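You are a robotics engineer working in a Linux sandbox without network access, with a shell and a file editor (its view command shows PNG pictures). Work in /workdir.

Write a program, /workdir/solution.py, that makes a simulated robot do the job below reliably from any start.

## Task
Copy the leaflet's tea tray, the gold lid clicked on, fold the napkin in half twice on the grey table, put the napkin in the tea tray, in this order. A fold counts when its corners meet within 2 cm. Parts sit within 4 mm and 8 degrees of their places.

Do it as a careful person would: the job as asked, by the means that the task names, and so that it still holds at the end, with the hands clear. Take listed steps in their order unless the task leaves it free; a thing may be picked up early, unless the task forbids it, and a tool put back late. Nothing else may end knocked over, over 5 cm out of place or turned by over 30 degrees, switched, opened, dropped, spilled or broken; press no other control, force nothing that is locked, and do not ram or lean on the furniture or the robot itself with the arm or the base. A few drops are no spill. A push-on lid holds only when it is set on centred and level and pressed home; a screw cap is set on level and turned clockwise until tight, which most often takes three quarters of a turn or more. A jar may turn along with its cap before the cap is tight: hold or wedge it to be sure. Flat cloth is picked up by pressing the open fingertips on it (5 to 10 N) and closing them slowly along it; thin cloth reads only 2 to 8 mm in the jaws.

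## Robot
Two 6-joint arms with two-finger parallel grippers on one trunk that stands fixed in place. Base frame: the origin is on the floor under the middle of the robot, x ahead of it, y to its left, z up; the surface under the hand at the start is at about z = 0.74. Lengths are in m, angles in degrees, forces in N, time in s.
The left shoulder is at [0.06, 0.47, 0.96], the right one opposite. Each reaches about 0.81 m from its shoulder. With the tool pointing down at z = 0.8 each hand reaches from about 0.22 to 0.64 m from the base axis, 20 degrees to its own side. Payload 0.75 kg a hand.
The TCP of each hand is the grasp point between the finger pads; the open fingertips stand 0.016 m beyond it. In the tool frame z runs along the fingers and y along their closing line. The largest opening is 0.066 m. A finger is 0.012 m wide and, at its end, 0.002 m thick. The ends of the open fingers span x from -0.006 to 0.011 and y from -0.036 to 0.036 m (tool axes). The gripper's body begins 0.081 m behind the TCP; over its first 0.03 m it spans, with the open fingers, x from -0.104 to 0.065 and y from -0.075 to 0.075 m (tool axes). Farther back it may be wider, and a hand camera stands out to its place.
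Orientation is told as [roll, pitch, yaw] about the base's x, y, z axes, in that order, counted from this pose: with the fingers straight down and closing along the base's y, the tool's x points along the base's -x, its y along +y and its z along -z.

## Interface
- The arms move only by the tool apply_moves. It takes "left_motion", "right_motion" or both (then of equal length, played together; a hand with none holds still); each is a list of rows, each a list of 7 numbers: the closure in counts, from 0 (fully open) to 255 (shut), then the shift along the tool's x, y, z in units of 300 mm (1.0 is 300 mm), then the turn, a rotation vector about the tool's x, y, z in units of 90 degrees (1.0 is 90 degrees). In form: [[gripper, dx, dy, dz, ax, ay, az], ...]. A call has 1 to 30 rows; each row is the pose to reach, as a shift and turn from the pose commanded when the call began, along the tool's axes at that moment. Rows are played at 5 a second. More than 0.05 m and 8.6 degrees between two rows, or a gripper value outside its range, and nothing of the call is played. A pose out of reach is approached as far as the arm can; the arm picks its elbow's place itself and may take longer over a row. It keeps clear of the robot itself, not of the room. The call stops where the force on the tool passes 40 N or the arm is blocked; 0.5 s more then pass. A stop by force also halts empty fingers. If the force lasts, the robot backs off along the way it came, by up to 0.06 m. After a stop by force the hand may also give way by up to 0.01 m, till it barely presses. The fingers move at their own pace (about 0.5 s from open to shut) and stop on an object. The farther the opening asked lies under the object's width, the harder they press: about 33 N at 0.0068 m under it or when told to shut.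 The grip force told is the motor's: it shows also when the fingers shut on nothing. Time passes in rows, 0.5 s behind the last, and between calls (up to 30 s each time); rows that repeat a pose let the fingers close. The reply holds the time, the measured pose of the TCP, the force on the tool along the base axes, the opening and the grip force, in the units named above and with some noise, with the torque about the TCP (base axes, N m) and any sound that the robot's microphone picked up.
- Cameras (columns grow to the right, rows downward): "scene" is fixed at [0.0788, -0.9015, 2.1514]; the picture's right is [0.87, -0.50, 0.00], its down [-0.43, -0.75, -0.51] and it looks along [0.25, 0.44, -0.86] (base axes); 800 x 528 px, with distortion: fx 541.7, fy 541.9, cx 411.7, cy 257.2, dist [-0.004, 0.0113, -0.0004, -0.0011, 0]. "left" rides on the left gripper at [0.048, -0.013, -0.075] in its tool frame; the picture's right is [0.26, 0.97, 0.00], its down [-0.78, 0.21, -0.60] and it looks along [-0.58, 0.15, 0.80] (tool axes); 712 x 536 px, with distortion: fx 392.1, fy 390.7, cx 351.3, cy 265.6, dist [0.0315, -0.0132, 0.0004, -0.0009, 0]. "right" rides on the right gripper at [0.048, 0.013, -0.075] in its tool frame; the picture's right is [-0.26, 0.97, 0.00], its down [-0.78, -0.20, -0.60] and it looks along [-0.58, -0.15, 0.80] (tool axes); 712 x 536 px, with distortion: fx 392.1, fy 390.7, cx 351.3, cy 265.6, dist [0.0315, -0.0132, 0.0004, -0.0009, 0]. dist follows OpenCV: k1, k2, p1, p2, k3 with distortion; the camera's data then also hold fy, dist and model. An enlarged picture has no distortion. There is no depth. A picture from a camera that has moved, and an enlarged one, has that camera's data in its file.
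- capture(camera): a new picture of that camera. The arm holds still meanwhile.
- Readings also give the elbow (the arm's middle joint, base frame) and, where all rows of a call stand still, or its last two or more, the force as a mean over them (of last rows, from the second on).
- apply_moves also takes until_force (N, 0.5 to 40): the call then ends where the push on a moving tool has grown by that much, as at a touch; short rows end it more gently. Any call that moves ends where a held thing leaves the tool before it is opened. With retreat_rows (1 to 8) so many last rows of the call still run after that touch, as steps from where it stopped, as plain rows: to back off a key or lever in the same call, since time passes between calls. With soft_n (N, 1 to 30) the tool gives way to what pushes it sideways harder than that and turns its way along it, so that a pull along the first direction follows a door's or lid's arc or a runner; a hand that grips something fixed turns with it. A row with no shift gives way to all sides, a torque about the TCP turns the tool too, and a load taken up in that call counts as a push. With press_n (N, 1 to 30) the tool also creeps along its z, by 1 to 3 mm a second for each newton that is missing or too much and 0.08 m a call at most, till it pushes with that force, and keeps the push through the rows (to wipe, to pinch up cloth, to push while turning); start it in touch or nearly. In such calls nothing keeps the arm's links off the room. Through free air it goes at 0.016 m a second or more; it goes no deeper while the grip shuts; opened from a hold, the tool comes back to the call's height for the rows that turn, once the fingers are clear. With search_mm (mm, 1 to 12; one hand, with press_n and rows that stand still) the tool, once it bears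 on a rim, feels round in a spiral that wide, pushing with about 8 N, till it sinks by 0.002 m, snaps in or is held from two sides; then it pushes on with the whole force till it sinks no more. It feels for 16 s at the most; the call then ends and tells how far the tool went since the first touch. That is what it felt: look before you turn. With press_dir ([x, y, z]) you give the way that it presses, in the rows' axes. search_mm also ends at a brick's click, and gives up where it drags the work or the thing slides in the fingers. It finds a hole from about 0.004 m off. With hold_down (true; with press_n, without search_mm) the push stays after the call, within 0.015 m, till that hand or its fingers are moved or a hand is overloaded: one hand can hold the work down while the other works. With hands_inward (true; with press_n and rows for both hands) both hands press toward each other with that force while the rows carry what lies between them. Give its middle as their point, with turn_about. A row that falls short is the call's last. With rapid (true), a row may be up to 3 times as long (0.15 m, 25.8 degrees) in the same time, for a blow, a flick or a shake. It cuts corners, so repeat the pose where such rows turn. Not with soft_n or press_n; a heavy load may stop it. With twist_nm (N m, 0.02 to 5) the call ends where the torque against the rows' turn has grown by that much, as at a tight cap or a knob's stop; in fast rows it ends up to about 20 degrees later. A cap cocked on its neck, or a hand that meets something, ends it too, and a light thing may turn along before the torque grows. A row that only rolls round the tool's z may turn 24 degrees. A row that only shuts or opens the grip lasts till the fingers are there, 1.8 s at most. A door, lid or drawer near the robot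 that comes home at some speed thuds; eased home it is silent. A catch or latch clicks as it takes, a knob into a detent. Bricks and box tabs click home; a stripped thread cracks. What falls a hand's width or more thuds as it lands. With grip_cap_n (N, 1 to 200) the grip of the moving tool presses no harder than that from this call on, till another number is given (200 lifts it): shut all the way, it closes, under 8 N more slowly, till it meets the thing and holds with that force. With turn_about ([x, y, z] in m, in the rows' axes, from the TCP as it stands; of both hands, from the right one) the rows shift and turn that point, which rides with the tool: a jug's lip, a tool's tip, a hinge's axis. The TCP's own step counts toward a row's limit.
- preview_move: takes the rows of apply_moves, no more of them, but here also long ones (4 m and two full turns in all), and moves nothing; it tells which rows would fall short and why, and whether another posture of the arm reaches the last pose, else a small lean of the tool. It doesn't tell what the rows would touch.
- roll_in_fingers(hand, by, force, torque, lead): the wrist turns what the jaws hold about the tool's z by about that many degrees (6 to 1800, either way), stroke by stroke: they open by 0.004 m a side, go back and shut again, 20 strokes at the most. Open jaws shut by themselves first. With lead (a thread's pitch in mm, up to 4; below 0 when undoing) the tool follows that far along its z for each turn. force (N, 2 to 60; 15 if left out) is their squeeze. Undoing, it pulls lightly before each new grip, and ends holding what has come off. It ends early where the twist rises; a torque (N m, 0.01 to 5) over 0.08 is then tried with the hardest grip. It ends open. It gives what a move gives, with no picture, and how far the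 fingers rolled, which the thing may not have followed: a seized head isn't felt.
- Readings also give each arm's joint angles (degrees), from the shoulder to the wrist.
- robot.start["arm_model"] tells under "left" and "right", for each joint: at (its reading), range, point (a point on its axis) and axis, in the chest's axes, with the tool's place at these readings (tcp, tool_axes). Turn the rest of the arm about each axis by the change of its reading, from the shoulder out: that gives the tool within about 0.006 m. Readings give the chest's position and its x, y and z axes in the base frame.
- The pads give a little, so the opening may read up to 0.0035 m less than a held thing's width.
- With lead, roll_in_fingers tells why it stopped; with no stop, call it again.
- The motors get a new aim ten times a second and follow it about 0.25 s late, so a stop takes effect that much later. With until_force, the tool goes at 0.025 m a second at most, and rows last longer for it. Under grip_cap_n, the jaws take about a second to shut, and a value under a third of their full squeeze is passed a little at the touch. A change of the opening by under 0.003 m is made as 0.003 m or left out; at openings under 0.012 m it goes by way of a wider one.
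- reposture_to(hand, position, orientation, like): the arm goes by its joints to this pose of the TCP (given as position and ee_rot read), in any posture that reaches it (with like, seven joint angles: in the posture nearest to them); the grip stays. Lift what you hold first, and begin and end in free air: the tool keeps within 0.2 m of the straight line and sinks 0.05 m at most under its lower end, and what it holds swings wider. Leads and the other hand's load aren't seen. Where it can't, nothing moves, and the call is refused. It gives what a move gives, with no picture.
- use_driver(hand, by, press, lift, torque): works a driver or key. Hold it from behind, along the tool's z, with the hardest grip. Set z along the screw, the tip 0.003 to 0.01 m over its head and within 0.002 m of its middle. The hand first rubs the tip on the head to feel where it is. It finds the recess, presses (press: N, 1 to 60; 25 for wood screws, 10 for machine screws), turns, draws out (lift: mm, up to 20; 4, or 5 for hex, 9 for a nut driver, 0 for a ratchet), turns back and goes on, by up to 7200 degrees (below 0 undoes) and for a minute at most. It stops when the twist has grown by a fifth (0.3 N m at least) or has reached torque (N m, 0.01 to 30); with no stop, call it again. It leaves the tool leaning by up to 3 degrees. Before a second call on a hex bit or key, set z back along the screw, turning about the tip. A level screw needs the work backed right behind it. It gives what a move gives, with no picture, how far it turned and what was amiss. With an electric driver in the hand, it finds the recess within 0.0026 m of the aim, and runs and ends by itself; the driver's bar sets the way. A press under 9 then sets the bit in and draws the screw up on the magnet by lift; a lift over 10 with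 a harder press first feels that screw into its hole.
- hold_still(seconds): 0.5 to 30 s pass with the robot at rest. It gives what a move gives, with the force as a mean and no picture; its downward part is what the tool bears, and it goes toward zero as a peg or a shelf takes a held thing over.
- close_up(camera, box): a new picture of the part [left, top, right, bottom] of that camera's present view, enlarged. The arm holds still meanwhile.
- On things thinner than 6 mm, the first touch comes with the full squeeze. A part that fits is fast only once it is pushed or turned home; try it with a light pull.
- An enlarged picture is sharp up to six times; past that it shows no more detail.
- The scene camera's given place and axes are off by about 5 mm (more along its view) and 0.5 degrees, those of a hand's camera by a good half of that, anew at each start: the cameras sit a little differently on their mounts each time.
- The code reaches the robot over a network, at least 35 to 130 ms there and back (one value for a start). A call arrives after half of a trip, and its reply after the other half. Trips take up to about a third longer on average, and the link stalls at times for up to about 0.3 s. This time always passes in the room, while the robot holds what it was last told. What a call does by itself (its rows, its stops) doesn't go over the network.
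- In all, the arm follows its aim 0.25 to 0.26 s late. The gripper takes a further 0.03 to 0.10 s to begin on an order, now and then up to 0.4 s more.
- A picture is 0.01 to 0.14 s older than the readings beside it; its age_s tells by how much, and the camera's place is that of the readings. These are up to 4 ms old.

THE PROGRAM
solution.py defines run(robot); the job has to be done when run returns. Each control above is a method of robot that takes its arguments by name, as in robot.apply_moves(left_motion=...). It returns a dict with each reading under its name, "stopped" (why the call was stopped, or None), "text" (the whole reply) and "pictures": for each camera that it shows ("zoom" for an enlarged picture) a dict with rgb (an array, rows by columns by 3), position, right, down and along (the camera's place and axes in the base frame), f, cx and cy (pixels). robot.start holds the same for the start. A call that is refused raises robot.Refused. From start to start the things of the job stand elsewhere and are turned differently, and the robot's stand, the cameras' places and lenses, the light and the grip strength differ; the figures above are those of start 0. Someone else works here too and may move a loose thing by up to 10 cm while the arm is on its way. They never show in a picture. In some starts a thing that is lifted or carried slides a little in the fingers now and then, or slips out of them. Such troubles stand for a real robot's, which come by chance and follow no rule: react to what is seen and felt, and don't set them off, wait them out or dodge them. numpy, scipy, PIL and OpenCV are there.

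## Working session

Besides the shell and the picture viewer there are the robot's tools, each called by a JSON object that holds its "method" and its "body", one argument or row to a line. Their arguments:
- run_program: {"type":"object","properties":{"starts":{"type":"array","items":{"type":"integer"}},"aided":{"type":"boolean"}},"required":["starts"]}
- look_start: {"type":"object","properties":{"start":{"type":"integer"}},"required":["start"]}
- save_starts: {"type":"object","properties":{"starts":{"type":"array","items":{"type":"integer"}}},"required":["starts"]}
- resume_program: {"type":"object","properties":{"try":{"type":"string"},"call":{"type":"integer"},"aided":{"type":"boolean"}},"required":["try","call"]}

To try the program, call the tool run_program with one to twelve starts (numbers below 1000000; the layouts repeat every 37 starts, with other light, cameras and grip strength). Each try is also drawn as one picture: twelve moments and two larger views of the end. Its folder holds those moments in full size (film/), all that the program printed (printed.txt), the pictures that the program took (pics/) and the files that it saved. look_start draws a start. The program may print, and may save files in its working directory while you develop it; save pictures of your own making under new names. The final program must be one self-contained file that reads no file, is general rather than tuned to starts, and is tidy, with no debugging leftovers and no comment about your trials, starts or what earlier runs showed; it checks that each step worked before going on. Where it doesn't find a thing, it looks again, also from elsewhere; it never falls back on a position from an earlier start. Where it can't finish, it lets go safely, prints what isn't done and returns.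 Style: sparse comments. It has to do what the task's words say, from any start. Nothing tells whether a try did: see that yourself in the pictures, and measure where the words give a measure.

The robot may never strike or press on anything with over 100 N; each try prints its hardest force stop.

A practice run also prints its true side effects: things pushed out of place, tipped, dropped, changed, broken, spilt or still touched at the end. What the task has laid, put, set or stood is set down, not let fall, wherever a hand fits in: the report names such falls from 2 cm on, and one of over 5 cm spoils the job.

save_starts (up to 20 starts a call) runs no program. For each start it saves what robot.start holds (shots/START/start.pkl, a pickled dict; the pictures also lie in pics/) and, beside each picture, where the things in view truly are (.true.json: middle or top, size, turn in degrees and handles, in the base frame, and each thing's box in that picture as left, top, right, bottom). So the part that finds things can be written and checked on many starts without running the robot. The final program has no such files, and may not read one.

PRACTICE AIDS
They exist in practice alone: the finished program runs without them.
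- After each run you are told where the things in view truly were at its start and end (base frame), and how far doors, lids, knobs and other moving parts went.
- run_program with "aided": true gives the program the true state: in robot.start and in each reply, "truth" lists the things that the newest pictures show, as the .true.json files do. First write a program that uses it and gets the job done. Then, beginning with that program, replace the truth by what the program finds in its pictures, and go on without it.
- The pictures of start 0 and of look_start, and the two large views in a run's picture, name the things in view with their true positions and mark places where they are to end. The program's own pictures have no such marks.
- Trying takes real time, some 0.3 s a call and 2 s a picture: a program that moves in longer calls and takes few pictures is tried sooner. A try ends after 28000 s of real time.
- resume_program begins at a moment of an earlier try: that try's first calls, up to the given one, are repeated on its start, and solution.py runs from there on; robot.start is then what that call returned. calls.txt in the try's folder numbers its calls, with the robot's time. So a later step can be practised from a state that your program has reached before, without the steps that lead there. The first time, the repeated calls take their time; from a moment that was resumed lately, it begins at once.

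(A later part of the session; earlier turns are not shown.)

```bash
cd /workdir && cat src/a_kin.py src/c_arm.py
```

```text
import cv2
import numpy as np
from scipy.optimize import least_squares
from scipy.spatial.transform import Rotation

UP = np.array([0.0, 0.0, 1.0])
DOWN_AXES = np.diag([-1.0, 1.0, -1.0])
SHOULDER = {"left": np.array([0.06, 0.47, 0.96]), "right": np.array([0.06, -0.47, 0.96])}
UPPER_ARM, FOREARM, HAND = np.array([0.0595, 0.0, 0.3]), 0.3, 0.2
JOINT_LOW = np.radians([-170, -100, 14, -170, 8, -170])
JOINT_HIGH = np.radians([170, 68, 172, 170, 122, 170])
REACH, FULL_OPENING = 0.598, 0.066
BIAS_SPREAD = 0.03
STIFFNESS = np.array([216.0, 216, 216, 72, 72, 72])
PINCH = np.array([0.0035, 0.0, 0.015])


class Trouble(Exception):
    """A step did not work."""


def norm(v):
    return np.linalg.norm(v, axis=-1)


def unit(v):
    return v / (norm(v)[..., None] + 1e-12)


def at(xy, z):
    return np.array([xy[0], xy[1], z])


def cross(a, b):
    return a[..., 0] * b[..., 1] - a[..., 1] * b[..., 0]


def compose(outer, inner):
    return outer[0] + outer[1] @ inner[0], outer[1] @ inner[1]


def relative(frame, pose):
    return frame[1].T @ (pose[0] - frame[0]), frame[1].T @ pose[1]


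def swing(a, b):
    """The shortest turn that takes direction a to b."""
    normal = np.cross(a, b)
    return turn(unit(normal if norm(normal) > 1e-9 else np.array([1.0, 0, 0])) * np.arctan2(norm(normal), a @ b))


def axes_about(axis):
    return swing(UP, axis)


def turn(vector):
    return cv2.Rodrigues(np.asarray(vector, float))[0]


def turn_vector(matrix):
    return Rotation.from_matrix(matrix).as_rotvec()


def about_y(a):
    return turn([0, a, 0])


def about_z(a):
    return turn([0, 0, a])


def hand_axes(heading, lean=0.0, spin=0.0):
    """Tool axes with the fingers leaning from straight down toward the heading (degrees)."""
    a, b, c = np.radians([heading, lean, spin])
    return about_z(a) @ about_y(-b) @ about_z(c) @ DOWN_AXES


def forward(side, q):
    upper = about_z(q[0]) @ about_y(q[1])
    fore = upper @ about_y(q[2])
    axes = fore @ about_z(q[3]) @ about_y(q[4]) @ about_z(q[5])
    return SHOULDER[side] + upper @ UPPER_ARM + FOREARM * fore[:, 2] + HAND * axes[:, 2], axes


def joint_axes(side, q):
    """A point on each joint's axis, and the axes."""
    frames = [about_z(q[0])]
    for about, angle in zip((about_y, about_y, about_z, about_y, about_z), q[1:]):
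        frames.append(frames[-1] @ about(angle))
    elbow = SHOULDER[side] + frames[1] @ UPPER_ARM
    wrist = elbow + FOREARM * frames[2][:, 2]
    return np.array([SHOULDER[side]] * 2 + [elbow] * 2 + [wrist] * 2), np.array([f[:, i] for f, i in zip(frames, (2, 1, 1, 2, 1, 2))])


def inverse(side, place, axes):
    wrist = place - HAND * axes[:, 2] - SHOULDER[side]
    span, upper, crook = norm(wrist), norm(UPPER_ARM), np.arctan2(UPPER_ARM[0], UPPER_ARM[2])
    rise = np.arccos(np.clip((upper ** 2 + span ** 2 - FOREARM ** 2) / (2 * upper * span), -1, 1))
    bend = np.arccos(np.clip((span ** 2 - upper ** 2 - FOREARM ** 2) / (2 * upper * FOREARM), -1, 1))
    q = [np.arctan2(wrist[1], wrist[0]), np.arctan2(norm(wrist[:2]), wrist[2]) - rise - crook, bend + crook]
    m = (about_z(q[0]) @ about_y(q[1] + q[2])).T @ axes
    return np.array(q + [np.arctan2(m[1, 2], m[0, 2]), np.arccos(np.clip(m[2, 2], -1, 1)), np.arctan2(m[2, 1], -m[2, 0])])


def joint_slack(q):
    """How far each joint's aim lies from the joint under gravity, and the half width of its friction band."""
    upper, fore, hand = np.sin([q[1] + 0.196, q[1] + q[2], q[1] + q[2] + q[4]])
    shoulder = 0.92 * upper + 0.6 * fore + 0.14 * hand
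    sag = [0, -shoulder, -0.6 * fore - 0.1 * hand, 0, -0.4 * hand, 0]
    band = [0.26, 0.1 + 0.57 * abs(shoulder), 0.52, 0.2, 0.2, 0.35]
    return np.radians(sag), np.radians(band)


def hand_points(opening):
    """Points on the outside of the fingers, the camera and the gripper's body, in the tool frame."""
    points = []
    for s in (0, 0.006, 0.012, 0.02, 0.03, 0.04, 0.052, 0.065, 0.08):
        for x in np.linspace(-0.0012 - 0.36 * s, 0.0086 + 0.205 * s, 3):
            points += [(x, side * (opening / 2 + y), 0.015 - s) for side in (1, -1) for y in (0.1 * s, 0.0023 + 0.42 * s)]
    points += [(x, y, -0.07) for x in (0.035, 0.05, 0.065) for y in (-0.03, -0.01, 0.01, 0.03)]
    points += [(x, y, -0.081) for x in np.linspace(-0.104, 0.03, 7) for y in np.linspace(-0.075, 0.075, 7)]
    points += [(0.065, y, z) for y in np.linspace(-0.06, 0.06, 5) for z in (-0.081, -0.11, -0.14)]
    return np.array(points)


def body_points(kind):
    a, z = (g.ravel() for g in np.meshgrid(np.linspace(0, 2 * np.pi, 12, endpoint=False), np.linspace(0, kind.height, 4)))
    return np.c_[kind.radius * np.cos(a), kind.radius * np.sin(a), z]


class Arm:
    """One arm, moved in calibrated coordinates, with its joints' sag and friction fed forward."""

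    STILL = np.radians([0.025, 0.025, 0.035, 0.08, 0.08, 0.25])

    def __init__(self, robot, readings, side):
        self.robot, self.readings, self.side = robot, readings, side
        self.shoulder, self.outward = SHOULDER[side], 1 if side == "left" else -1
        s = self.outward
        sight = np.array([[0.256 * s, 0.967, 0], [-0.7755, 0.205 * s, -0.597], [-0.577, 0.153 * s, 0.802]]).T
        self.camera = np.array([0.048, -0.013 * s, -0.075]), turn(turn_vector(sight))
        self.bias = np.zeros(6)
        self.greys, self.grey = [], np.array([145.0, 150.0, 150.0])
        self.grip, self.held = 0.0, None
        self.aim, self.synced = None, False
        self.guess_aim()

    def read(self, name):
        return self.readings[f"{self.side}_{name}"]

    def joints(self):
        axes = Rotation.from_euler("xyz", self.read("ee_rot"), degrees=True).as_matrix() @ DOWN_AXES
        return inverse(self.side, np.array(self.read("position")), axes)

    def pose(self):
        return forward(self.side, self.joints() + self.bias)

    def bearing(self, place):
        return np.degrees(np.arctan2(place[1] - self.shoulder[1], place[0] - self.shoulder[0]))

    def span(self, place, axes):
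        return norm(place - HAND * axes[:, 2] - self.shoulder)

    def reaches(self, place, axes, margin=0.0):
        if self.span(place, axes) > REACH - margin:
            return False
        q = inverse(self.side, place, axes)
        return bool(np.all(q > JOINT_LOW + 8 * margin) and np.all(q < JOINT_HIGH - 8 * margin))

    def drawn_in(self, place, axes):
        """The pose, pulled toward the shoulder if it is out of reach."""
        wrist = place - HAND * axes[:, 2] - self.shoulder
        room = np.sqrt(max((REACH - 0.001) ** 2 - wrist[2] ** 2, 0))
        return place - at(unit(wrist[:2]), 0) * max(norm(wrist[:2]) - room, 0), axes

    def note(self, reply):
        if "out of reach" in reply["text"]:
            reply["stopped"] = reply["stopped"] or "a pose was out of reach"
        self.readings.update(reply)
        return reply

    def look(self):
        view = View(self.robot.capture(camera=self.side)["pictures"][self.side], self)
        view.note_grey()
        return view

    def guess_aim(self):
        q = self.joints()
        self.aim, self.synced = q + joint_slack(q)[0], False

    def resync(self):
        """Makes the commanded pose known again; only in free air."""
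        if self.synced:
            return
        self.guess_aim()
        place, axes = forward(self.side, self.aim)
        angles = Rotation.from_matrix(axes @ DOWN_AXES).as_euler("xyz", degrees=True)
        try:
            self.note(self.robot.reposture_to(hand=self.side, position=place.tolist(), orientation=angles.tolist(),
                                              like=self.read("joint angles")))
            self.synced = True
        except self.robot.Refused:
            pass

    def line(self, stops, step=0.036, start=None):
        """Poses along straight lines through the stops, one a row, slowing down at each stop."""
        place, axes = start or self.pose()
        poses = []
        for i, (goal, goal_axes) in enumerate(stops):
            rotation = turn_vector(goal_axes @ axes.T)
            count = int(np.ceil(max(norm(goal - place) / step, np.degrees(norm(rotation)) / 6.5) + 1e-6))
            shares = np.arange(1, count + 1) / count
            if norm(goal - place) / count > (0.004 if i == len(stops) - 1 else 0.016):
                shares = np.r_[0.35 / count, shares[:-1], 1 - 0.4 / count, 1 - 0.1 / count, 1]
            poses += [self.drawn_in(place + s * (goal - place), turn(s * rotation) @ axes) for s in shares]
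            place, axes = goal, goal_axes
        return poses

    def aims_for(self, poses, trim=False):
        q = self.joints()
        sag, band = joint_slack(q)
        lead = self.aim - q - sag
        excess = (lead - np.clip(lead, -band, band)) * trim
        aims, anchor, lead = [], q, np.zeros(6)
        for place, axes in poses:
            goal = inverse(self.side, place, axes) - self.bias
            moving = abs(goal - anchor) > self.STILL
            lead = np.where(moving, np.sign(goal - anchor), lead)
            anchor = np.where(moving, goal, anchor)
            sag, band = joint_slack(goal)
            aims.append(goal + sag + band * lead + excess * (excess * lead > 0))
        return aims

    def row_for(self, aim):
        shift, axes = relative(forward(self.side, self.aim), forward(self.side, aim))
        return [self.grip, *(shift / 0.3).tolist(), *(turn_vector(axes) / (np.pi / 2)).tolist()]

    def move(self, *stops, step=0.036, **options):
        return play({self: self.aims_for(self.line(stops, step))}, **options)

    def settle(self, place, axes, within=0.0007, tries=4):
        for _ in range(tries):
            if norm(self.pose()[0] - place) < within and norm(turn_vector(axes @ self.pose()[1].T)) < 0.012:
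                break
            play({self: self.aims_for(self.line([(place, axes)], 0.012), trim=True)})

    def pressing_aim(self, force):
        """The aim at which the fingertips press straight down from where they are, driven by the shoulder alone."""
        q = self.joints()
        points, pivots = joint_axes(self.side, q + self.bias)
        sag, band = joint_slack(q)
        return q + sag - force * np.cross(pivots, self.tips() - points)[:, 2] / STIFFNESS + band * [0, 1, 0, 0, 0, 0]

    def tips(self):
        place, axes = self.pose()
        return place + axes @ PINCH

    def relax(self):
        """Stops pressing on whatever the hand touches."""
        q = self.joints()
        return play({self: [q + joint_slack(q)[0]]})

    def open_to(self, opening):
        self.grip = float(np.clip(255 * (1 - opening / FULL_OPENING), 0, 255))

    def set_opening(self, opening, **options):
        self.open_to(opening)
        return play({self: [self.aim]}, **options)

    def feel(self, rows, **options):
        """Plays rows under force control, after which the commanded pose is no longer known."""
        reply = self.note(self.robot.apply_moves(**{f"{self.side}_motion": rows}, **options))
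        self.guess_aim()
        return reply


def play(plans, **options):
    """Plays joint aims, a row each, for one arm or both."""
    arms = list(plans)
    steps = [np.array([arm.aim for arm in arms])]
    for i in range(max(len(aims) for aims in plans.values())):
        last, aims = steps[-1], np.array([plans[arm][min(i, len(plans[arm]) - 1)] for arm in arms])
        for count in range(1 + int(abs(aims - last).max() / 0.3), 99):
            between = np.linspace(last, aims, count + 1)
            changes = [relative(forward(arm.side, a[k]), forward(arm.side, b[k])) for k, arm in enumerate(arms) for a, b in zip(between, between[1:])]
            if all(norm(shift) < 0.047 and norm(turn_vector(axes)) < 0.14 for shift, axes in changes):
                break
        steps += list(between[1:])
    for begin in range(1, len(steps), 30):
        part = steps[begin:begin + 30]
        rows = {f"{arm.side}_motion": [arm.row_for(aims[i]) for aims in part] for i, arm in enumerate(arms)}
        reply = arms[0].note(arms[0].robot.apply_moves(**rows, **options))
        for arm, aim in zip(arms, part[-1]):
            arm.aim = aim
            if reply["stopped"]:
                arm.guess_aim()
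        if reply["stopped"]:
            break
    return reply
```

```bash
cd /workdir && cat src/d_job.py src/e_cloth.py
```

```text
PARTS_AREA = (0.2, 0.0), (0.84, 0.66)


def clearance(points, things):
    """The least distance from points to the things, taken as cylinders."""
    least = 1.0
    for thing in things:
        offsets = points - thing.place
        z = offsets @ thing.axis
        out = np.sqrt(np.maximum((offsets ** 2).sum(-1) - z ** 2, 0)) - thing.kind.radius
        up = np.maximum(z - thing.kind.height, -z)
        least = min(least, np.where((out > 0) & (up > 0), np.hypot(out, up), np.maximum(out, up)).min())
    return least


class Held:
    """A part in the fingers, with its pose in the tool frame."""

    def __init__(self, kind, local):
        self.kind, self.local = kind, local

    def seen_from(self, tool):
        fit = Fit(*compose(tool, self.local))
        fit.kind = self.kind
        return fit

    def tool_for(self, place, axis, axes):
        """The tool's pose, as near the given axes as can be, that stands the part on a place."""
        axes = swing(axes @ self.local[1][:, 2], axis) @ axes
        return place - axes @ self.local[0], axes


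class Bench:
    """The two arms and what they know of the table."""

    def __init__(self, robot):
        readings = dict(robot.start)
        self.left, self.right = self.arms = [Arm(robot, readings, side) for side in ("left", "right")]
        self.tray = Thing(None)
        self.loose, self.placed, self.landmarks = [], [], [self.tray]

    def calibrate(self):
        calibrate(self.arms, self.landmarks)

    def doubt(self, arm):
        """How far the tilt of the arm's camera may be off."""
        count = sum(1 if thing.kind else 3 for thing in self.landmarks for look in thing.looks if look[0] is arm)
        return 0.05 if count < 8 else 0.02

    def obstacles(self, but=None):
        return [thing for thing in self.loose + self.placed if thing is not but]

    def route(self, arm, goal, margin=0.014):
        """The lowest way to a pose, up, across and down, that keeps the hand and its load off everything."""
        start, points = arm.pose(), hand_points(FULL_OPENING if arm.held is None else arm.read("opening"))
        if arm.held:
            points = np.vstack([points, arm.held.local[0] + body_points(arm.held.kind) @ arm.held.local[1].T])
        across = np.cross(unit(at(goal[0] - start[0], 0)), UP)
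        middle = turn(turn_vector(goal[1] @ start[1].T) / 2) @ start[1]
        for lift in np.arange(0, 0.2, 0.015):
            for aside in (0, 0.05, -0.05, 0.1, -0.1):
                lows = [TABLE_Z + TRAY_HEIGHT * (p[1] < -0.1) + 0.012 - (points @ axes.T)[:, 2].min() + lift for p, axes in (start, goal)]
                ends = [(at(p, max(p[2], *lows)), axes) for p, axes in (start, goal)]
                stops = [ends[0]] + [((ends[0][0] + ends[1][0]) / 2 + aside * across, middle)] * bool(aside) + [ends[1]]
                poses = arm.line(stops[1:], 0.02, stops[0])
                if all(arm.reaches(*pose) and pose[0][0] > 0.23 for pose in poses):
                    if clearance(np.vstack([p + points @ axes.T for p, axes in poses[1:-1] or poses]), self.obstacles()) > margin:
                        return stops[int(norm(ends[0][0] - start[0]) < 0.002):] + [goal] * bool(norm(ends[1][0] - goal[0]) > 1e-6)
        return None

    def travel(self, arm, goal):
        stops = self.route(arm, goal) or self.route(arm, goal, 0.002)
        if stops is None:
            stops = [(at(arm.pose()[0], max(arm.pose()[0][2], 0.95)), arm.pose()[1]), self.rest_pose(arm, 0.97),
                     (at(goal[0], max(goal[0][2], 0.95)), goal[1]), goal]
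        reply = arm.move(*stops)
        self.check_hold(arm)
        if reply["stopped"]:
            raise Trouble(f"the {arm.side} arm was stopped on its way: {reply['stopped']}")

    def check_hold(self, arm):
        if arm.held and arm.read("opening") < arm.held.kind.width * 0.6 - 0.004:
            name, arm.held = arm.held.kind.name, None
            raise Trouble(f"the {name} slipped out")

    @staticmethod
    def rest_pose(arm, z=0.95):
        return np.array([0.42, 0.33 * arm.outward, z]), hand_axes(-20 * arm.outward)

    def park(self, arm):
        if arm.pose()[0][1] * arm.outward < 0.25:
            self.travel(arm, self.rest_pose(arm))

    @staticmethod
    def view_pose(arm, point, distance, swivel=0):
        """A pose from which the point shows clear of the fingers, from as straight above as the arm can."""
        ray = unit(np.array([0.002, 0, 0.06]) - arm.camera[0])
        for lean in range(-18, 50, 4):
            axes = hand_axes(arm.bearing(point) + swivel, lean)
            place = point - axes @ (arm.camera[0] + distance * ray)
            if arm.reaches(place, axes, 0.01) and place[0] > 0.24:
                return place, axes
        return None

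    def notice(self, view, low, high):
        """Enters the loose parts that a picture shows within an area."""
        doubt = self.doubt(view.arm)
        wanted = list(PARTS)
        for thing in self.placed + [view.arm.held] * bool(view.arm.held):
            wanted.remove(thing.kind)
        seen = []
        for fit in view.find_parts(dict.fromkeys(wanted), low, high, doubt, self.placed):
            if any(norm((fit.place - thing.place)[:2]) < 0.035 for thing in self.placed):
                continue
            same = [thing for thing in self.loose if thing.kind is fit.kind and thing not in seen]
            same.sort(key=lambda thing: norm((thing.place - fit.place)[:2]))
            known = same and any(look[0] is view.arm for look in same[0].looks)
            if same and norm((same[0].place - fit.place)[:2]) < (0.004 + 1.6 * doubt * norm(fit.place - view.eye) + 0.015 * (not known)):
                thing = same[0]
            else:
                if same and len(same) + sum(thing.kind is fit.kind for thing in seen) >= wanted.count(fit.kind):
                    self.loose.remove(same[0])
                thing = Thing(fit.kind)
                self.loose.append(thing)
                self.landmarks.append(thing)
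            thing.seen(view, fit)
            seen.append(thing)
        self.calibrate()
        return seen

    def search(self, arm, low, high, found, distance=0.36):
        """Looks over an area, from the pose that shows most that is unseen, till found() or all is seen."""
        cells = np.array([(x, y, TABLE_Z + 0.02) for x in np.arange(low[0], high[0], 0.025) for y in np.arange(low[1], high[1], 0.025)])
        need = np.ones(len(cells))
        poses = [self.view_pose(arm, cell, distance, swivel) for cell in cells[::11] for swivel in (-35, 0, 35)]
        poses = [pose for pose in poses if pose]
        view = arm.look() if not hasattr(arm, "view") else arm.view
        arm.view = view
        room = cv2.distanceTransform(view.clear.astype(np.uint8), cv2.DIST_L2, 3)
        shown = []
        for pose in poses:
            eye, axes = compose(pose, arm.camera)
            local = (cells - eye) @ axes
            spots = np.clip(local[:, :2] / np.maximum(local[:, 2:], 0.01) * view.f + view.centre, 0, np.array(room.shape[::-1]) - 1).astype(int)
            steep = unit(eye - cells)[:, 2]
            shown.append((room[spots[:, 1], spots[:, 0]] > 0.03 * view.f / norm(local)) * np.clip(3 * steep - 1.6, 0, 0.9))
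        for _ in range(10):
            if found() or not poses:
                break
            gains = np.array(shown) @ need
            best = int(np.argmax(gains))
            if gains[best] < 4:
                break
            need *= 1 - shown.pop(best)
            self.travel(arm, poses.pop(best))
            self.notice(arm.look(), low, high)
        return found()

    def find_tray(self):
        arm = self.right
        for point in ((0.45, -0.38), (0.5, -0.28), (0.5, -0.5), (0.38, -0.2), (0.58, -0.4)):
            self.travel(arm, self.view_pose(arm, at(point, TABLE_Z), 0.38))
            view = arm.look()
            fit = view.find_tray(self.doubt(arm))
            if fit and fit.share > 0.6 and fit.count > 200:
                self.tray.seen(view, fit)
                self.calibrate()
                break
        else:
            raise Trouble("the tray was not found")
        for offset, distance, swivel in (((0.08, -0.06), 0.22, -30), ((0.08, 0.09), 0.2, 25)):
            pose = self.view_pose(arm, self.tray.place + self.tray.axes @ at(offset, TRAY_HEIGHT), distance, swivel)
            if pose:
                self.travel(arm, pose)
                self.see_tray(arm.look(), 2)

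    def see_tray(self, view, slack=1.0):
        things = self.obstacles() + ([view.arm.held.seen_from(view.tool)] if view.arm.held else [])
        mark = self.tray.axes.T @ (view.tool[0] - self.tray.place) * [1, 1, 0]

        def edges(place, axes, eye):
            return tray_edges(place - axes @ mark, axes, eye)

        spread = np.array([0.003, 0.003, 0.002, 0.008, 0.008, 0.01]) * slack
        fit = view.fit(edges, self.tray.place + self.tray.axes @ mark, self.tray.axes, spread, things, TRAY_TINT)
        fit.place = fit.place - fit.axes @ mark
        if fit.share < 0.45 or fit.count < 30:
            return None
        if fit.count > 100:
            self.tray.seen(view, fit)
            self.calibrate()
        return fit

    @staticmethod
    def grasp_pose(kind, place, heading, lean):
        axes = hand_axes(heading, lean)
        return place + max(kind.grasp, 0.003 + 0.006 * abs(np.sin(np.radians(lean)))) * UP - axes @ PINCH, axes

    def grasp_costs(self, arm, kind, place, lean, opening, things):
        """For each heading at which the hand can hold the part at that place: (cost, heading)."""
        points, costs = hand_points(opening), []
        for swivel in range(-120, 121, 10):
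            tool, axes = self.grasp_pose(kind, place, arm.bearing(place) + swivel, lean)
            if arm.reaches(tool, axes, 0.008) and arm.reaches(tool + 0.04 * UP, axes, 0.004):
                hand = tool + points @ axes.T
                room = clearance(np.vstack([hand, hand + 0.025 * UP, hand - 0.03 * axes[:, 2]]), things)
                if room > 0.001 and hand[points[:, 2] < 0, 2].min() > TABLE_Z + 0.008:
                    tight = max(0.016 - room, 0) / 0.003
                    straight = max(0.45 - inverse(arm.side, tool, axes)[4], 0) / 0.1
                    stretch = max(arm.span(tool, axes) - 0.57, 0) / 0.015
                    costs.append((tight ** 2 + straight ** 2 + stretch ** 2 + (swivel / 60) ** 2, arm.bearing(place) + swivel))
        return costs

    def plan(self, arm, thing, goals):
        """The lean and headings with which the arm takes the part and sets it on one of the goals (place, cost)."""
        kind, things, best = thing.kind, self.obstacles(thing), None
        for lean in (0, 5, 10, 15, 20, 25, 30, 35, 40, 45, 50):
            if best and best[0] < (lean / 14) ** 2:
                break
            takes = self.grasp_costs(arm, kind, thing.place, lean, min(kind.width + 0.02, FULL_OPENING), things)
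            for place, cost in goals if takes else ():
                near = [other for other in things if norm((other.place - place)[:2]) > 0.01]
                for put, heading in self.grasp_costs(arm, kind, place, lean, kind.width + 0.006, near):
                    total = (lean / 14) ** 2 + min(takes)[0] + cost + put
                    if best is None or total < best[0]:
                        best = total, lean, min(takes)[1], place, heading
        return best and best[1:]

    def spots(self, arm, thing):
        """Free places between the arms where a part can wait for the other hand, with their costs."""
        other, spots = self.arms[arm is self.left], []
        for x in (0.36, 0.39, 0.42, 0.46):
            for y in (-0.06, -0.03, 0.0, 0.03):
                place = np.array([x, y, TABLE_Z])
                room = clearance(place[None] + 0.005 * UP, self.obstacles(thing))
                inside = self.napkin_depth(place)
                if room > 0.07 and abs(inside) > 0.035:
                    stretch = max(norm((place - other.shoulder)[:2]) - 0.55, 0) / 0.025
                    spots.append((place + 0.0015 * (inside > 0) * UP, stretch ** 2 + max(0.13 - room, 0) * 30))
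        return spots

    def napkin_depth(self, place):
        corners = self.napkin
        return min(cross(unit(b - a), place[:2] - a) for a, b in zip(corners, np.roll(corners, -1, 0)))

    def see_held(self, view, slack=1.0):
        held = view.arm.held
        guess = held.seen_from(view.tool)
        fit = view.fit_part(held.kind, guess.place, guess.axis, np.array([0.002, 0.002, 0.002, 0.04, 0.04, 0]) * slack)
        if fit.share < 0.5 and slack < 2:
            return self.see_held(view, 3)
        if fit.share > 0.4:
            held.local = relative(view.tool, (fit.place, fit.axes))
        LOG(f"   held {held.kind.name} share {fit.share:.2f} n {fit.count} at {np.round(held.local[0] * 1000, 1)} tilt {np.round(np.degrees(fit.axis[:2]), 1)}")
        return fit.share > 0.4

    def take(self, arm, thing, goals):
        """Picks the part up, and returns the goal and the hand's axes for setting it down."""
        kind = thing.kind
        arm.open_to(FULL_OPENING)
        for _ in range(4):
            plan = self.plan(arm, thing, goals)
            if not plan:
                raise Trouble(f"the {arm.side} hand cannot get at the {kind.name}")
            lean, heading, goal, goal_heading = plan
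            tool, axes = self.grasp_pose(kind, thing.place, heading, lean)
            back = max(kind.height - kind.grasp + 0.022, 0.04)
            above = back * UP - 0.03 * at(axes[:, 2], 0) - 0.012 * axes[:, 0]
            self.travel(arm, arm.drawn_in(tool + above, axes))
            arm.resync()
            view = arm.look()
            expected = thing.place
            seen = self.notice(view, expected[:2] - 0.13, expected[:2] + 0.13)
            same = [other for other in seen if other.kind is kind and (other is thing or thing not in self.loose)]
            if not same:
                self.loose = [other for other in self.loose if other is not thing]
                raise Trouble(f"the {kind.name} is not where it was")
            thing = same[0]
            LOG(f"  take {kind.name} {arm.side} lean {lean} heading {heading:.0f} off {np.round((thing.last_seen()[0] - expected) * 1000, 1)}")
            if norm((thing.place - expected)[:2]) < 0.012:
                break
        else:
            raise Trouble(f"the {kind.name} does not stay put")
        place = thing.last_seen()[0]
        tool, axes = self.grasp_pose(kind, place, heading, lean)
        arm.open_to(kind.width + 0.02)
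        over = tool + (kind.height - kind.grasp + 0.005) * UP
        arm.move((over, axes), step=0.015)
        arm.settle(over, axes, 0.0015, 2)
        arm.move((tool, axes), step=0.012)
        arm.settle(tool, axes, 0.0012, 2)
        LOG(f"   miss {np.round(axes.T @ (arm.pose()[0] - tool) * 1000, 1)}")
        local = relative(arm.pose(), (place, np.eye(3)))
        arm.set_opening(0)
        self.loose.remove(thing)
        LOG(f"   opening {arm.read('opening')} force {arm.read('finger_force')}")
        if abs(arm.read("opening") + 0.0015 - kind.width) > 0.005:
            arm.set_opening(kind.width + 0.02)
            arm.move((tool + above, axes), step=0.015)
            raise Trouble(f"the grasp missed the {kind.name}")
        arm.held = Held(kind, (local[0] - [0, (local[0] + local[1][:, 2] * kind.grasp)[1], 0], local[1]))
        arm.move((tool + 0.015 * UP, axes), step=0.01)
        self.check_hold(arm)
        return goal, hand_axes(goal_heading, lean)

    def let_go(self, arm, extra):
        """Opens a little, and lifts the hand clear of the part."""
        kind, (place, axes) = arm.held.kind, arm.pose()
        arm.relax()
        arm.set_opening(kind.width + extra)
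        arm.held = None
        arm.move((place + (kind.height - kind.grasp + 0.008) * UP, axes), step=0.012)
        arm.open_to(FULL_OPENING)
        arm.move((place + max(kind.height - kind.grasp + 0.03, 0.045) * UP - 0.03 * at(axes[:, 2], 0) - 0.012 * axes[:, 0], axes))
        arm.resync()

    def set_down(self, arm, place, axes):
        held = arm.held
        tool, axes = held.tool_for(place, UP, axes)
        self.travel(arm, (tool + 0.016 * UP, axes))
        self.see_held(arm.look())
        tool, axes = held.tool_for(place, UP, axes)
        arm.move((tool + 0.006 * UP, axes), (tool - 0.005 * UP, axes), step=0.004)
        self.check_hold(arm)
        LOG(f"   set down {np.round((arm.pose()[0] - tool) * 1000, 1)} F {arm.read('wrist_force')}")
        thing = Thing(held.kind)
        thing.place = at(held.seen_from(arm.pose()).place, TABLE_Z)
        self.let_go(arm, 0.014)
        self.loose.append(thing)
        self.landmarks.append(thing)
        self.notice(arm.look(), place[:2] - 0.05, place[:2] + 0.05)

    def seat(self, arm, seat, drop, axes):
        """Sets the held part into its seat, given in the tray's frame, which it enters by drop."""
        held, tray = arm.held, (self.tray.place, self.tray.axes)
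        tool, axes = held.tool_for(tray[0] + tray[1] @ seat, UP, axes)
        self.travel(arm, (tool + (drop + 0.014) * UP, axes))
        for gap in (0.005, 0.003, 0.003):
            view = arm.look()
            self.see_held(view)
            fit = self.see_tray(view)
            LOG(f"   tray {fit and (round(fit.share, 2), fit.count, np.round((fit.place + fit.axes @ seat - tray[0] - tray[1] @ seat) * 1000, 1))}")
            if fit:
                local = relative(view.tool, (fit.place, fit.axes))
                tray = compose(arm.pose(), local)
            tool, axes = held.tool_for(tray[0] + tray[1] @ seat, UP, axes)
            miss = held.seen_from(arm.pose()).place - tray[0] - tray[1] @ seat
            LOG(f"   over seat {np.round(miss * 1000, 1)}")
            if gap < 0.005 and norm(miss[:2]) < 0.001:
                break
            arm.settle(tool + (drop + gap) * UP, axes, 0.0006)
            self.check_hold(arm)
        arm.move((tool - 0.004 * UP, axes), step=0.003)
        self.check_hold(arm)
        LOG(f"   seated {np.round((arm.pose()[0] - tool) * 1000, 1)} F {arm.read('wrist_force')}")
        if arm.pose()[0][2] - tool[2] > drop / 2:
            reply = arm.feel([[arm.grip] + [0] * 6] * 3, press_n=10, search_mm=4, press_dir=(axes.T @ -UP).tolist())
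            LOG(f"   searched {np.round((arm.pose()[0] - tool) * 1000, 1)} {reply['stopped']} | {reply['text'][-300:]}")
        if held.kind is GOLD_LID:
            reply = arm.feel([[arm.grip] + [0] * 6] * 10, press_n=26, press_dir=(axes.T @ -UP).tolist())
            LOG(f"   pressed {np.round((arm.pose()[0] - tool) * 1000, 1)} {reply['stopped']} | {reply['text'][-300:]}")
        self.let_go(arm, 0.008)
        thing = Thing(held.kind, TABLE_Z + seat[2])
        thing.place = self.tray.place + self.tray.axes @ seat
        self.placed.append(thing)
        view = arm.look()
        fit = view.fit_part(held.kind, tray[0] + tray[1] @ seat, UP, [0.002, 0.002, 0.003, 0.05, 0.05, 0], self.obstacles(thing) if held.kind in (CUP, POT, CADDY) else ())
        tray = self.see_tray(view)
        if tray:
            top = tray.axes.T @ (fit.place + fit.axes @ thing.mark - tray.place) - thing.mark
            LOG(f"   after share {fit.share:.2f} off {np.round((top - seat) * 1000, 1)} tilt {np.round(np.degrees(tray.axes.T @ fit.axis)[:2], 1)}")
            thing.seat = at(top, seat[2])
        else:
            thing.seat = seat
        return thing

    def install(self, kind, seat, drop):
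        for _ in range(6):
            try:
                def found():
                    return [thing for thing in self.loose if thing.kind is kind]
                if not found() and not self.search(self.left, *PARTS_AREA, found):
                    raise Trouble(f"the {kind.name} was not found")
                thing = min(found(), key=lambda thing: thing.place[1])
                goals = [(self.tray.place + self.tray.axes @ seat, 0)]
                if norm((thing.place - self.right.shoulder)[:2]) < 0.64 and self.plan(self.right, thing, goals):
                    self.park(self.left)
                    return self.seat(self.right, seat, drop, self.take(self.right, thing, goals)[1])
                self.park(self.right)
                self.set_down(self.left, *self.take(self.left, thing, self.spots(self.left, thing)))
            except Trouble as trouble:
                print(trouble)
        raise Trouble(f"the {kind.name} is not in its place")

    def lay_tray(self):
        floor = TRAY_HEIGHT - SOCKET_DEPTH
        cup = self.install(CUP, at(SOCKETS[0], floor), SOCKET_DEPTH)
        self.install(CUP, at(SOCKETS[1], floor), SOCKET_DEPTH)
        self.install(STRAINER, cup.seat + 0.028 * UP, 0.026)
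        pot = self.install(POT, at(SOCKETS[2], floor), SOCKET_DEPTH)
        caddy = self.install(CADDY, at(SOCKETS[3], floor), SOCKET_DEPTH)
        self.install(POT_LID, pot.seat + 0.068 * UP, 0.007)
        self.install(GOLD_LID, caddy.seat + 0.056 * UP, 0.011)

    def begin(self, start):
        for arm in self.arms:
            camera, share = View(start["pictures"][arm.side], arm).fit_camera()
            if share > 0.6:
                arm.camera = camera
            arm.view = View(start["pictures"][arm.side], arm)
            arm.resync()
        self.find_tray()
        self.search(self.left, *PARTS_AREA, lambda: len(self.loose) == len(PARTS) and self.doubt(self.left) < 0.03)


CLOTH_Z, CELL = TABLE_Z + 0.002, 0.002
CLOTH_AREA = (0.12, -0.68), (0.82, 0.42)


class Outline:
    """The napkin's outline on the table, gathered from pictures."""

    def __init__(self, bench):
        self.bench, self.votes, self.points = bench, 0, None
        self.rim, self.unseen = np.zeros((0, 2)), np.zeros((0, 2))

    def add(self, view, z=CLOTH_Z):
        self.points, colours, shown = view.from_above(z, *CLOTH_AREA, CELL)
        tones = np.log((colours + 5) / (view.arm.grey + 5))
        cloth = (tones[..., 0] - tones[..., 2] > 0.5) & (tones[..., 0] - tones[..., 1] > 0.1)
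        tray = self.bench.tray
        rays = unit(view.eye - self.points)
        on_tray = [np.all(abs((self.points + rays * lift / rays[..., 2:] - tray.place) @ tray.axes[:, :2]) < TRAY_HALF + 0.004, 2)
                   for lift in (0, TRAY_HEIGHT)]
        cloth &= ~on_tray[0] & ~on_tray[1]
        shown &= rays[..., 2] > 0.5
        self.votes = self.votes + np.where(cloth, 1, -1) * shown * (rays[..., 2] / norm(view.eye - self.points)) ** 3
        blobs = cv2.morphologyEx((self.votes > 0).astype(np.uint8), cv2.MORPH_OPEN, np.ones((3, 3)))
        contours = cv2.findContours(blobs, cv2.RETR_EXTERNAL, cv2.CHAIN_APPROX_NONE)[0]
        contours = [c for c in contours if self.points[c[:, 0, 1], c[:, 0, 0], 0].min() < 0.62]
        if contours:
            columns, rows = max(contours, key=cv2.contourArea)[:, 0].T
            self.rim = self.points[rows, columns, :2]
            self.unseen = self.rim[cv2.dilate((self.votes == 0).astype(np.uint8), np.ones((5, 5)))[rows, columns] > 0]

    def corners(self):
        """Near right, far right, far left and near left."""
        angle = np.radians((cv2.minAreaRect(self.rim.astype(np.float32))[2] + 45) % 90 - 45)
        diagonals = box_corners((-1, -1), (1, 1)) @ about_z(angle)[:2, :2].T
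        return self.rim[np.argmax(self.rim @ diagonals.T, 0)]


class Napkin:
    def __init__(self, bench):
        self.bench, self.left, self.right = bench, bench.left, bench.right

    def survey(self, points):
        """Looks at the given points, then wherever the outline is still unseen."""
        outline, points = Outline(self.bench), list(points)
        for _ in range(8):
            if not points:
                if len(outline.rim) and len(outline.unseen) < 6:
                    return outline
                near = (norm(outline.unseen[:, None] - outline.unseen) < 0.08).sum(1)
                points = [outline.unseen[np.argmax(near)]] if len(near) else [np.random.uniform((0.3, -0.2), (0.6, 0.2))]
            point = at(points.pop(0), CLOTH_Z)
            arm, other = self.bench.arms[::1 if point[1] > 0 else -1]
            self.bench.park(other)
            arm.open_to(FULL_OPENING)
            poses = (self.bench.view_pose(arm, point, distance, swivel) for distance in (0.36, 0.25) for swivel in (0, 30, -30))
            self.bench.travel(arm, next(pose for pose in poses if pose))
            outline.add(arm.look())
        raise Trouble("the napkin was not found")

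    def see_corner(self, arm, corner, outward):
        """The corner's place, from a close look."""
        outline = Outline(self.bench)
        outline.add(arm.look())
        near = outline.rim[norm(outline.rim - corner) < 0.05]
        if len(near):
            found = near[np.argmax(near @ outward)]
            if norm(found - corner) < 0.04 and not np.any(norm(outline.unseen - found) < 0.008):
                return found
        return None

    def pinch(self, arm, point, axes, opening=0.05, force=7):
        """Presses the open fingertips on the cloth and closes them slowly."""
        tips = at(point, CLOTH_Z + 0.007) - axes @ PINCH
        arm.open_to(opening)
        arm.move((tips + 0.02 * UP, axes), (tips, axes), step=0.015)
        arm.settle(tips, axes, 0.002, 2)
        rows = [[grip] + [0] * 6 for grip in np.r_[[arm.grip] * 7, np.linspace(arm.grip, 255, 14), 255, 255].tolist()]
        arm.grip = 255.0
        arm.feel(rows, press_n=force, press_dir=(axes.T @ -UP).tolist())
        return arm.read("opening")
```

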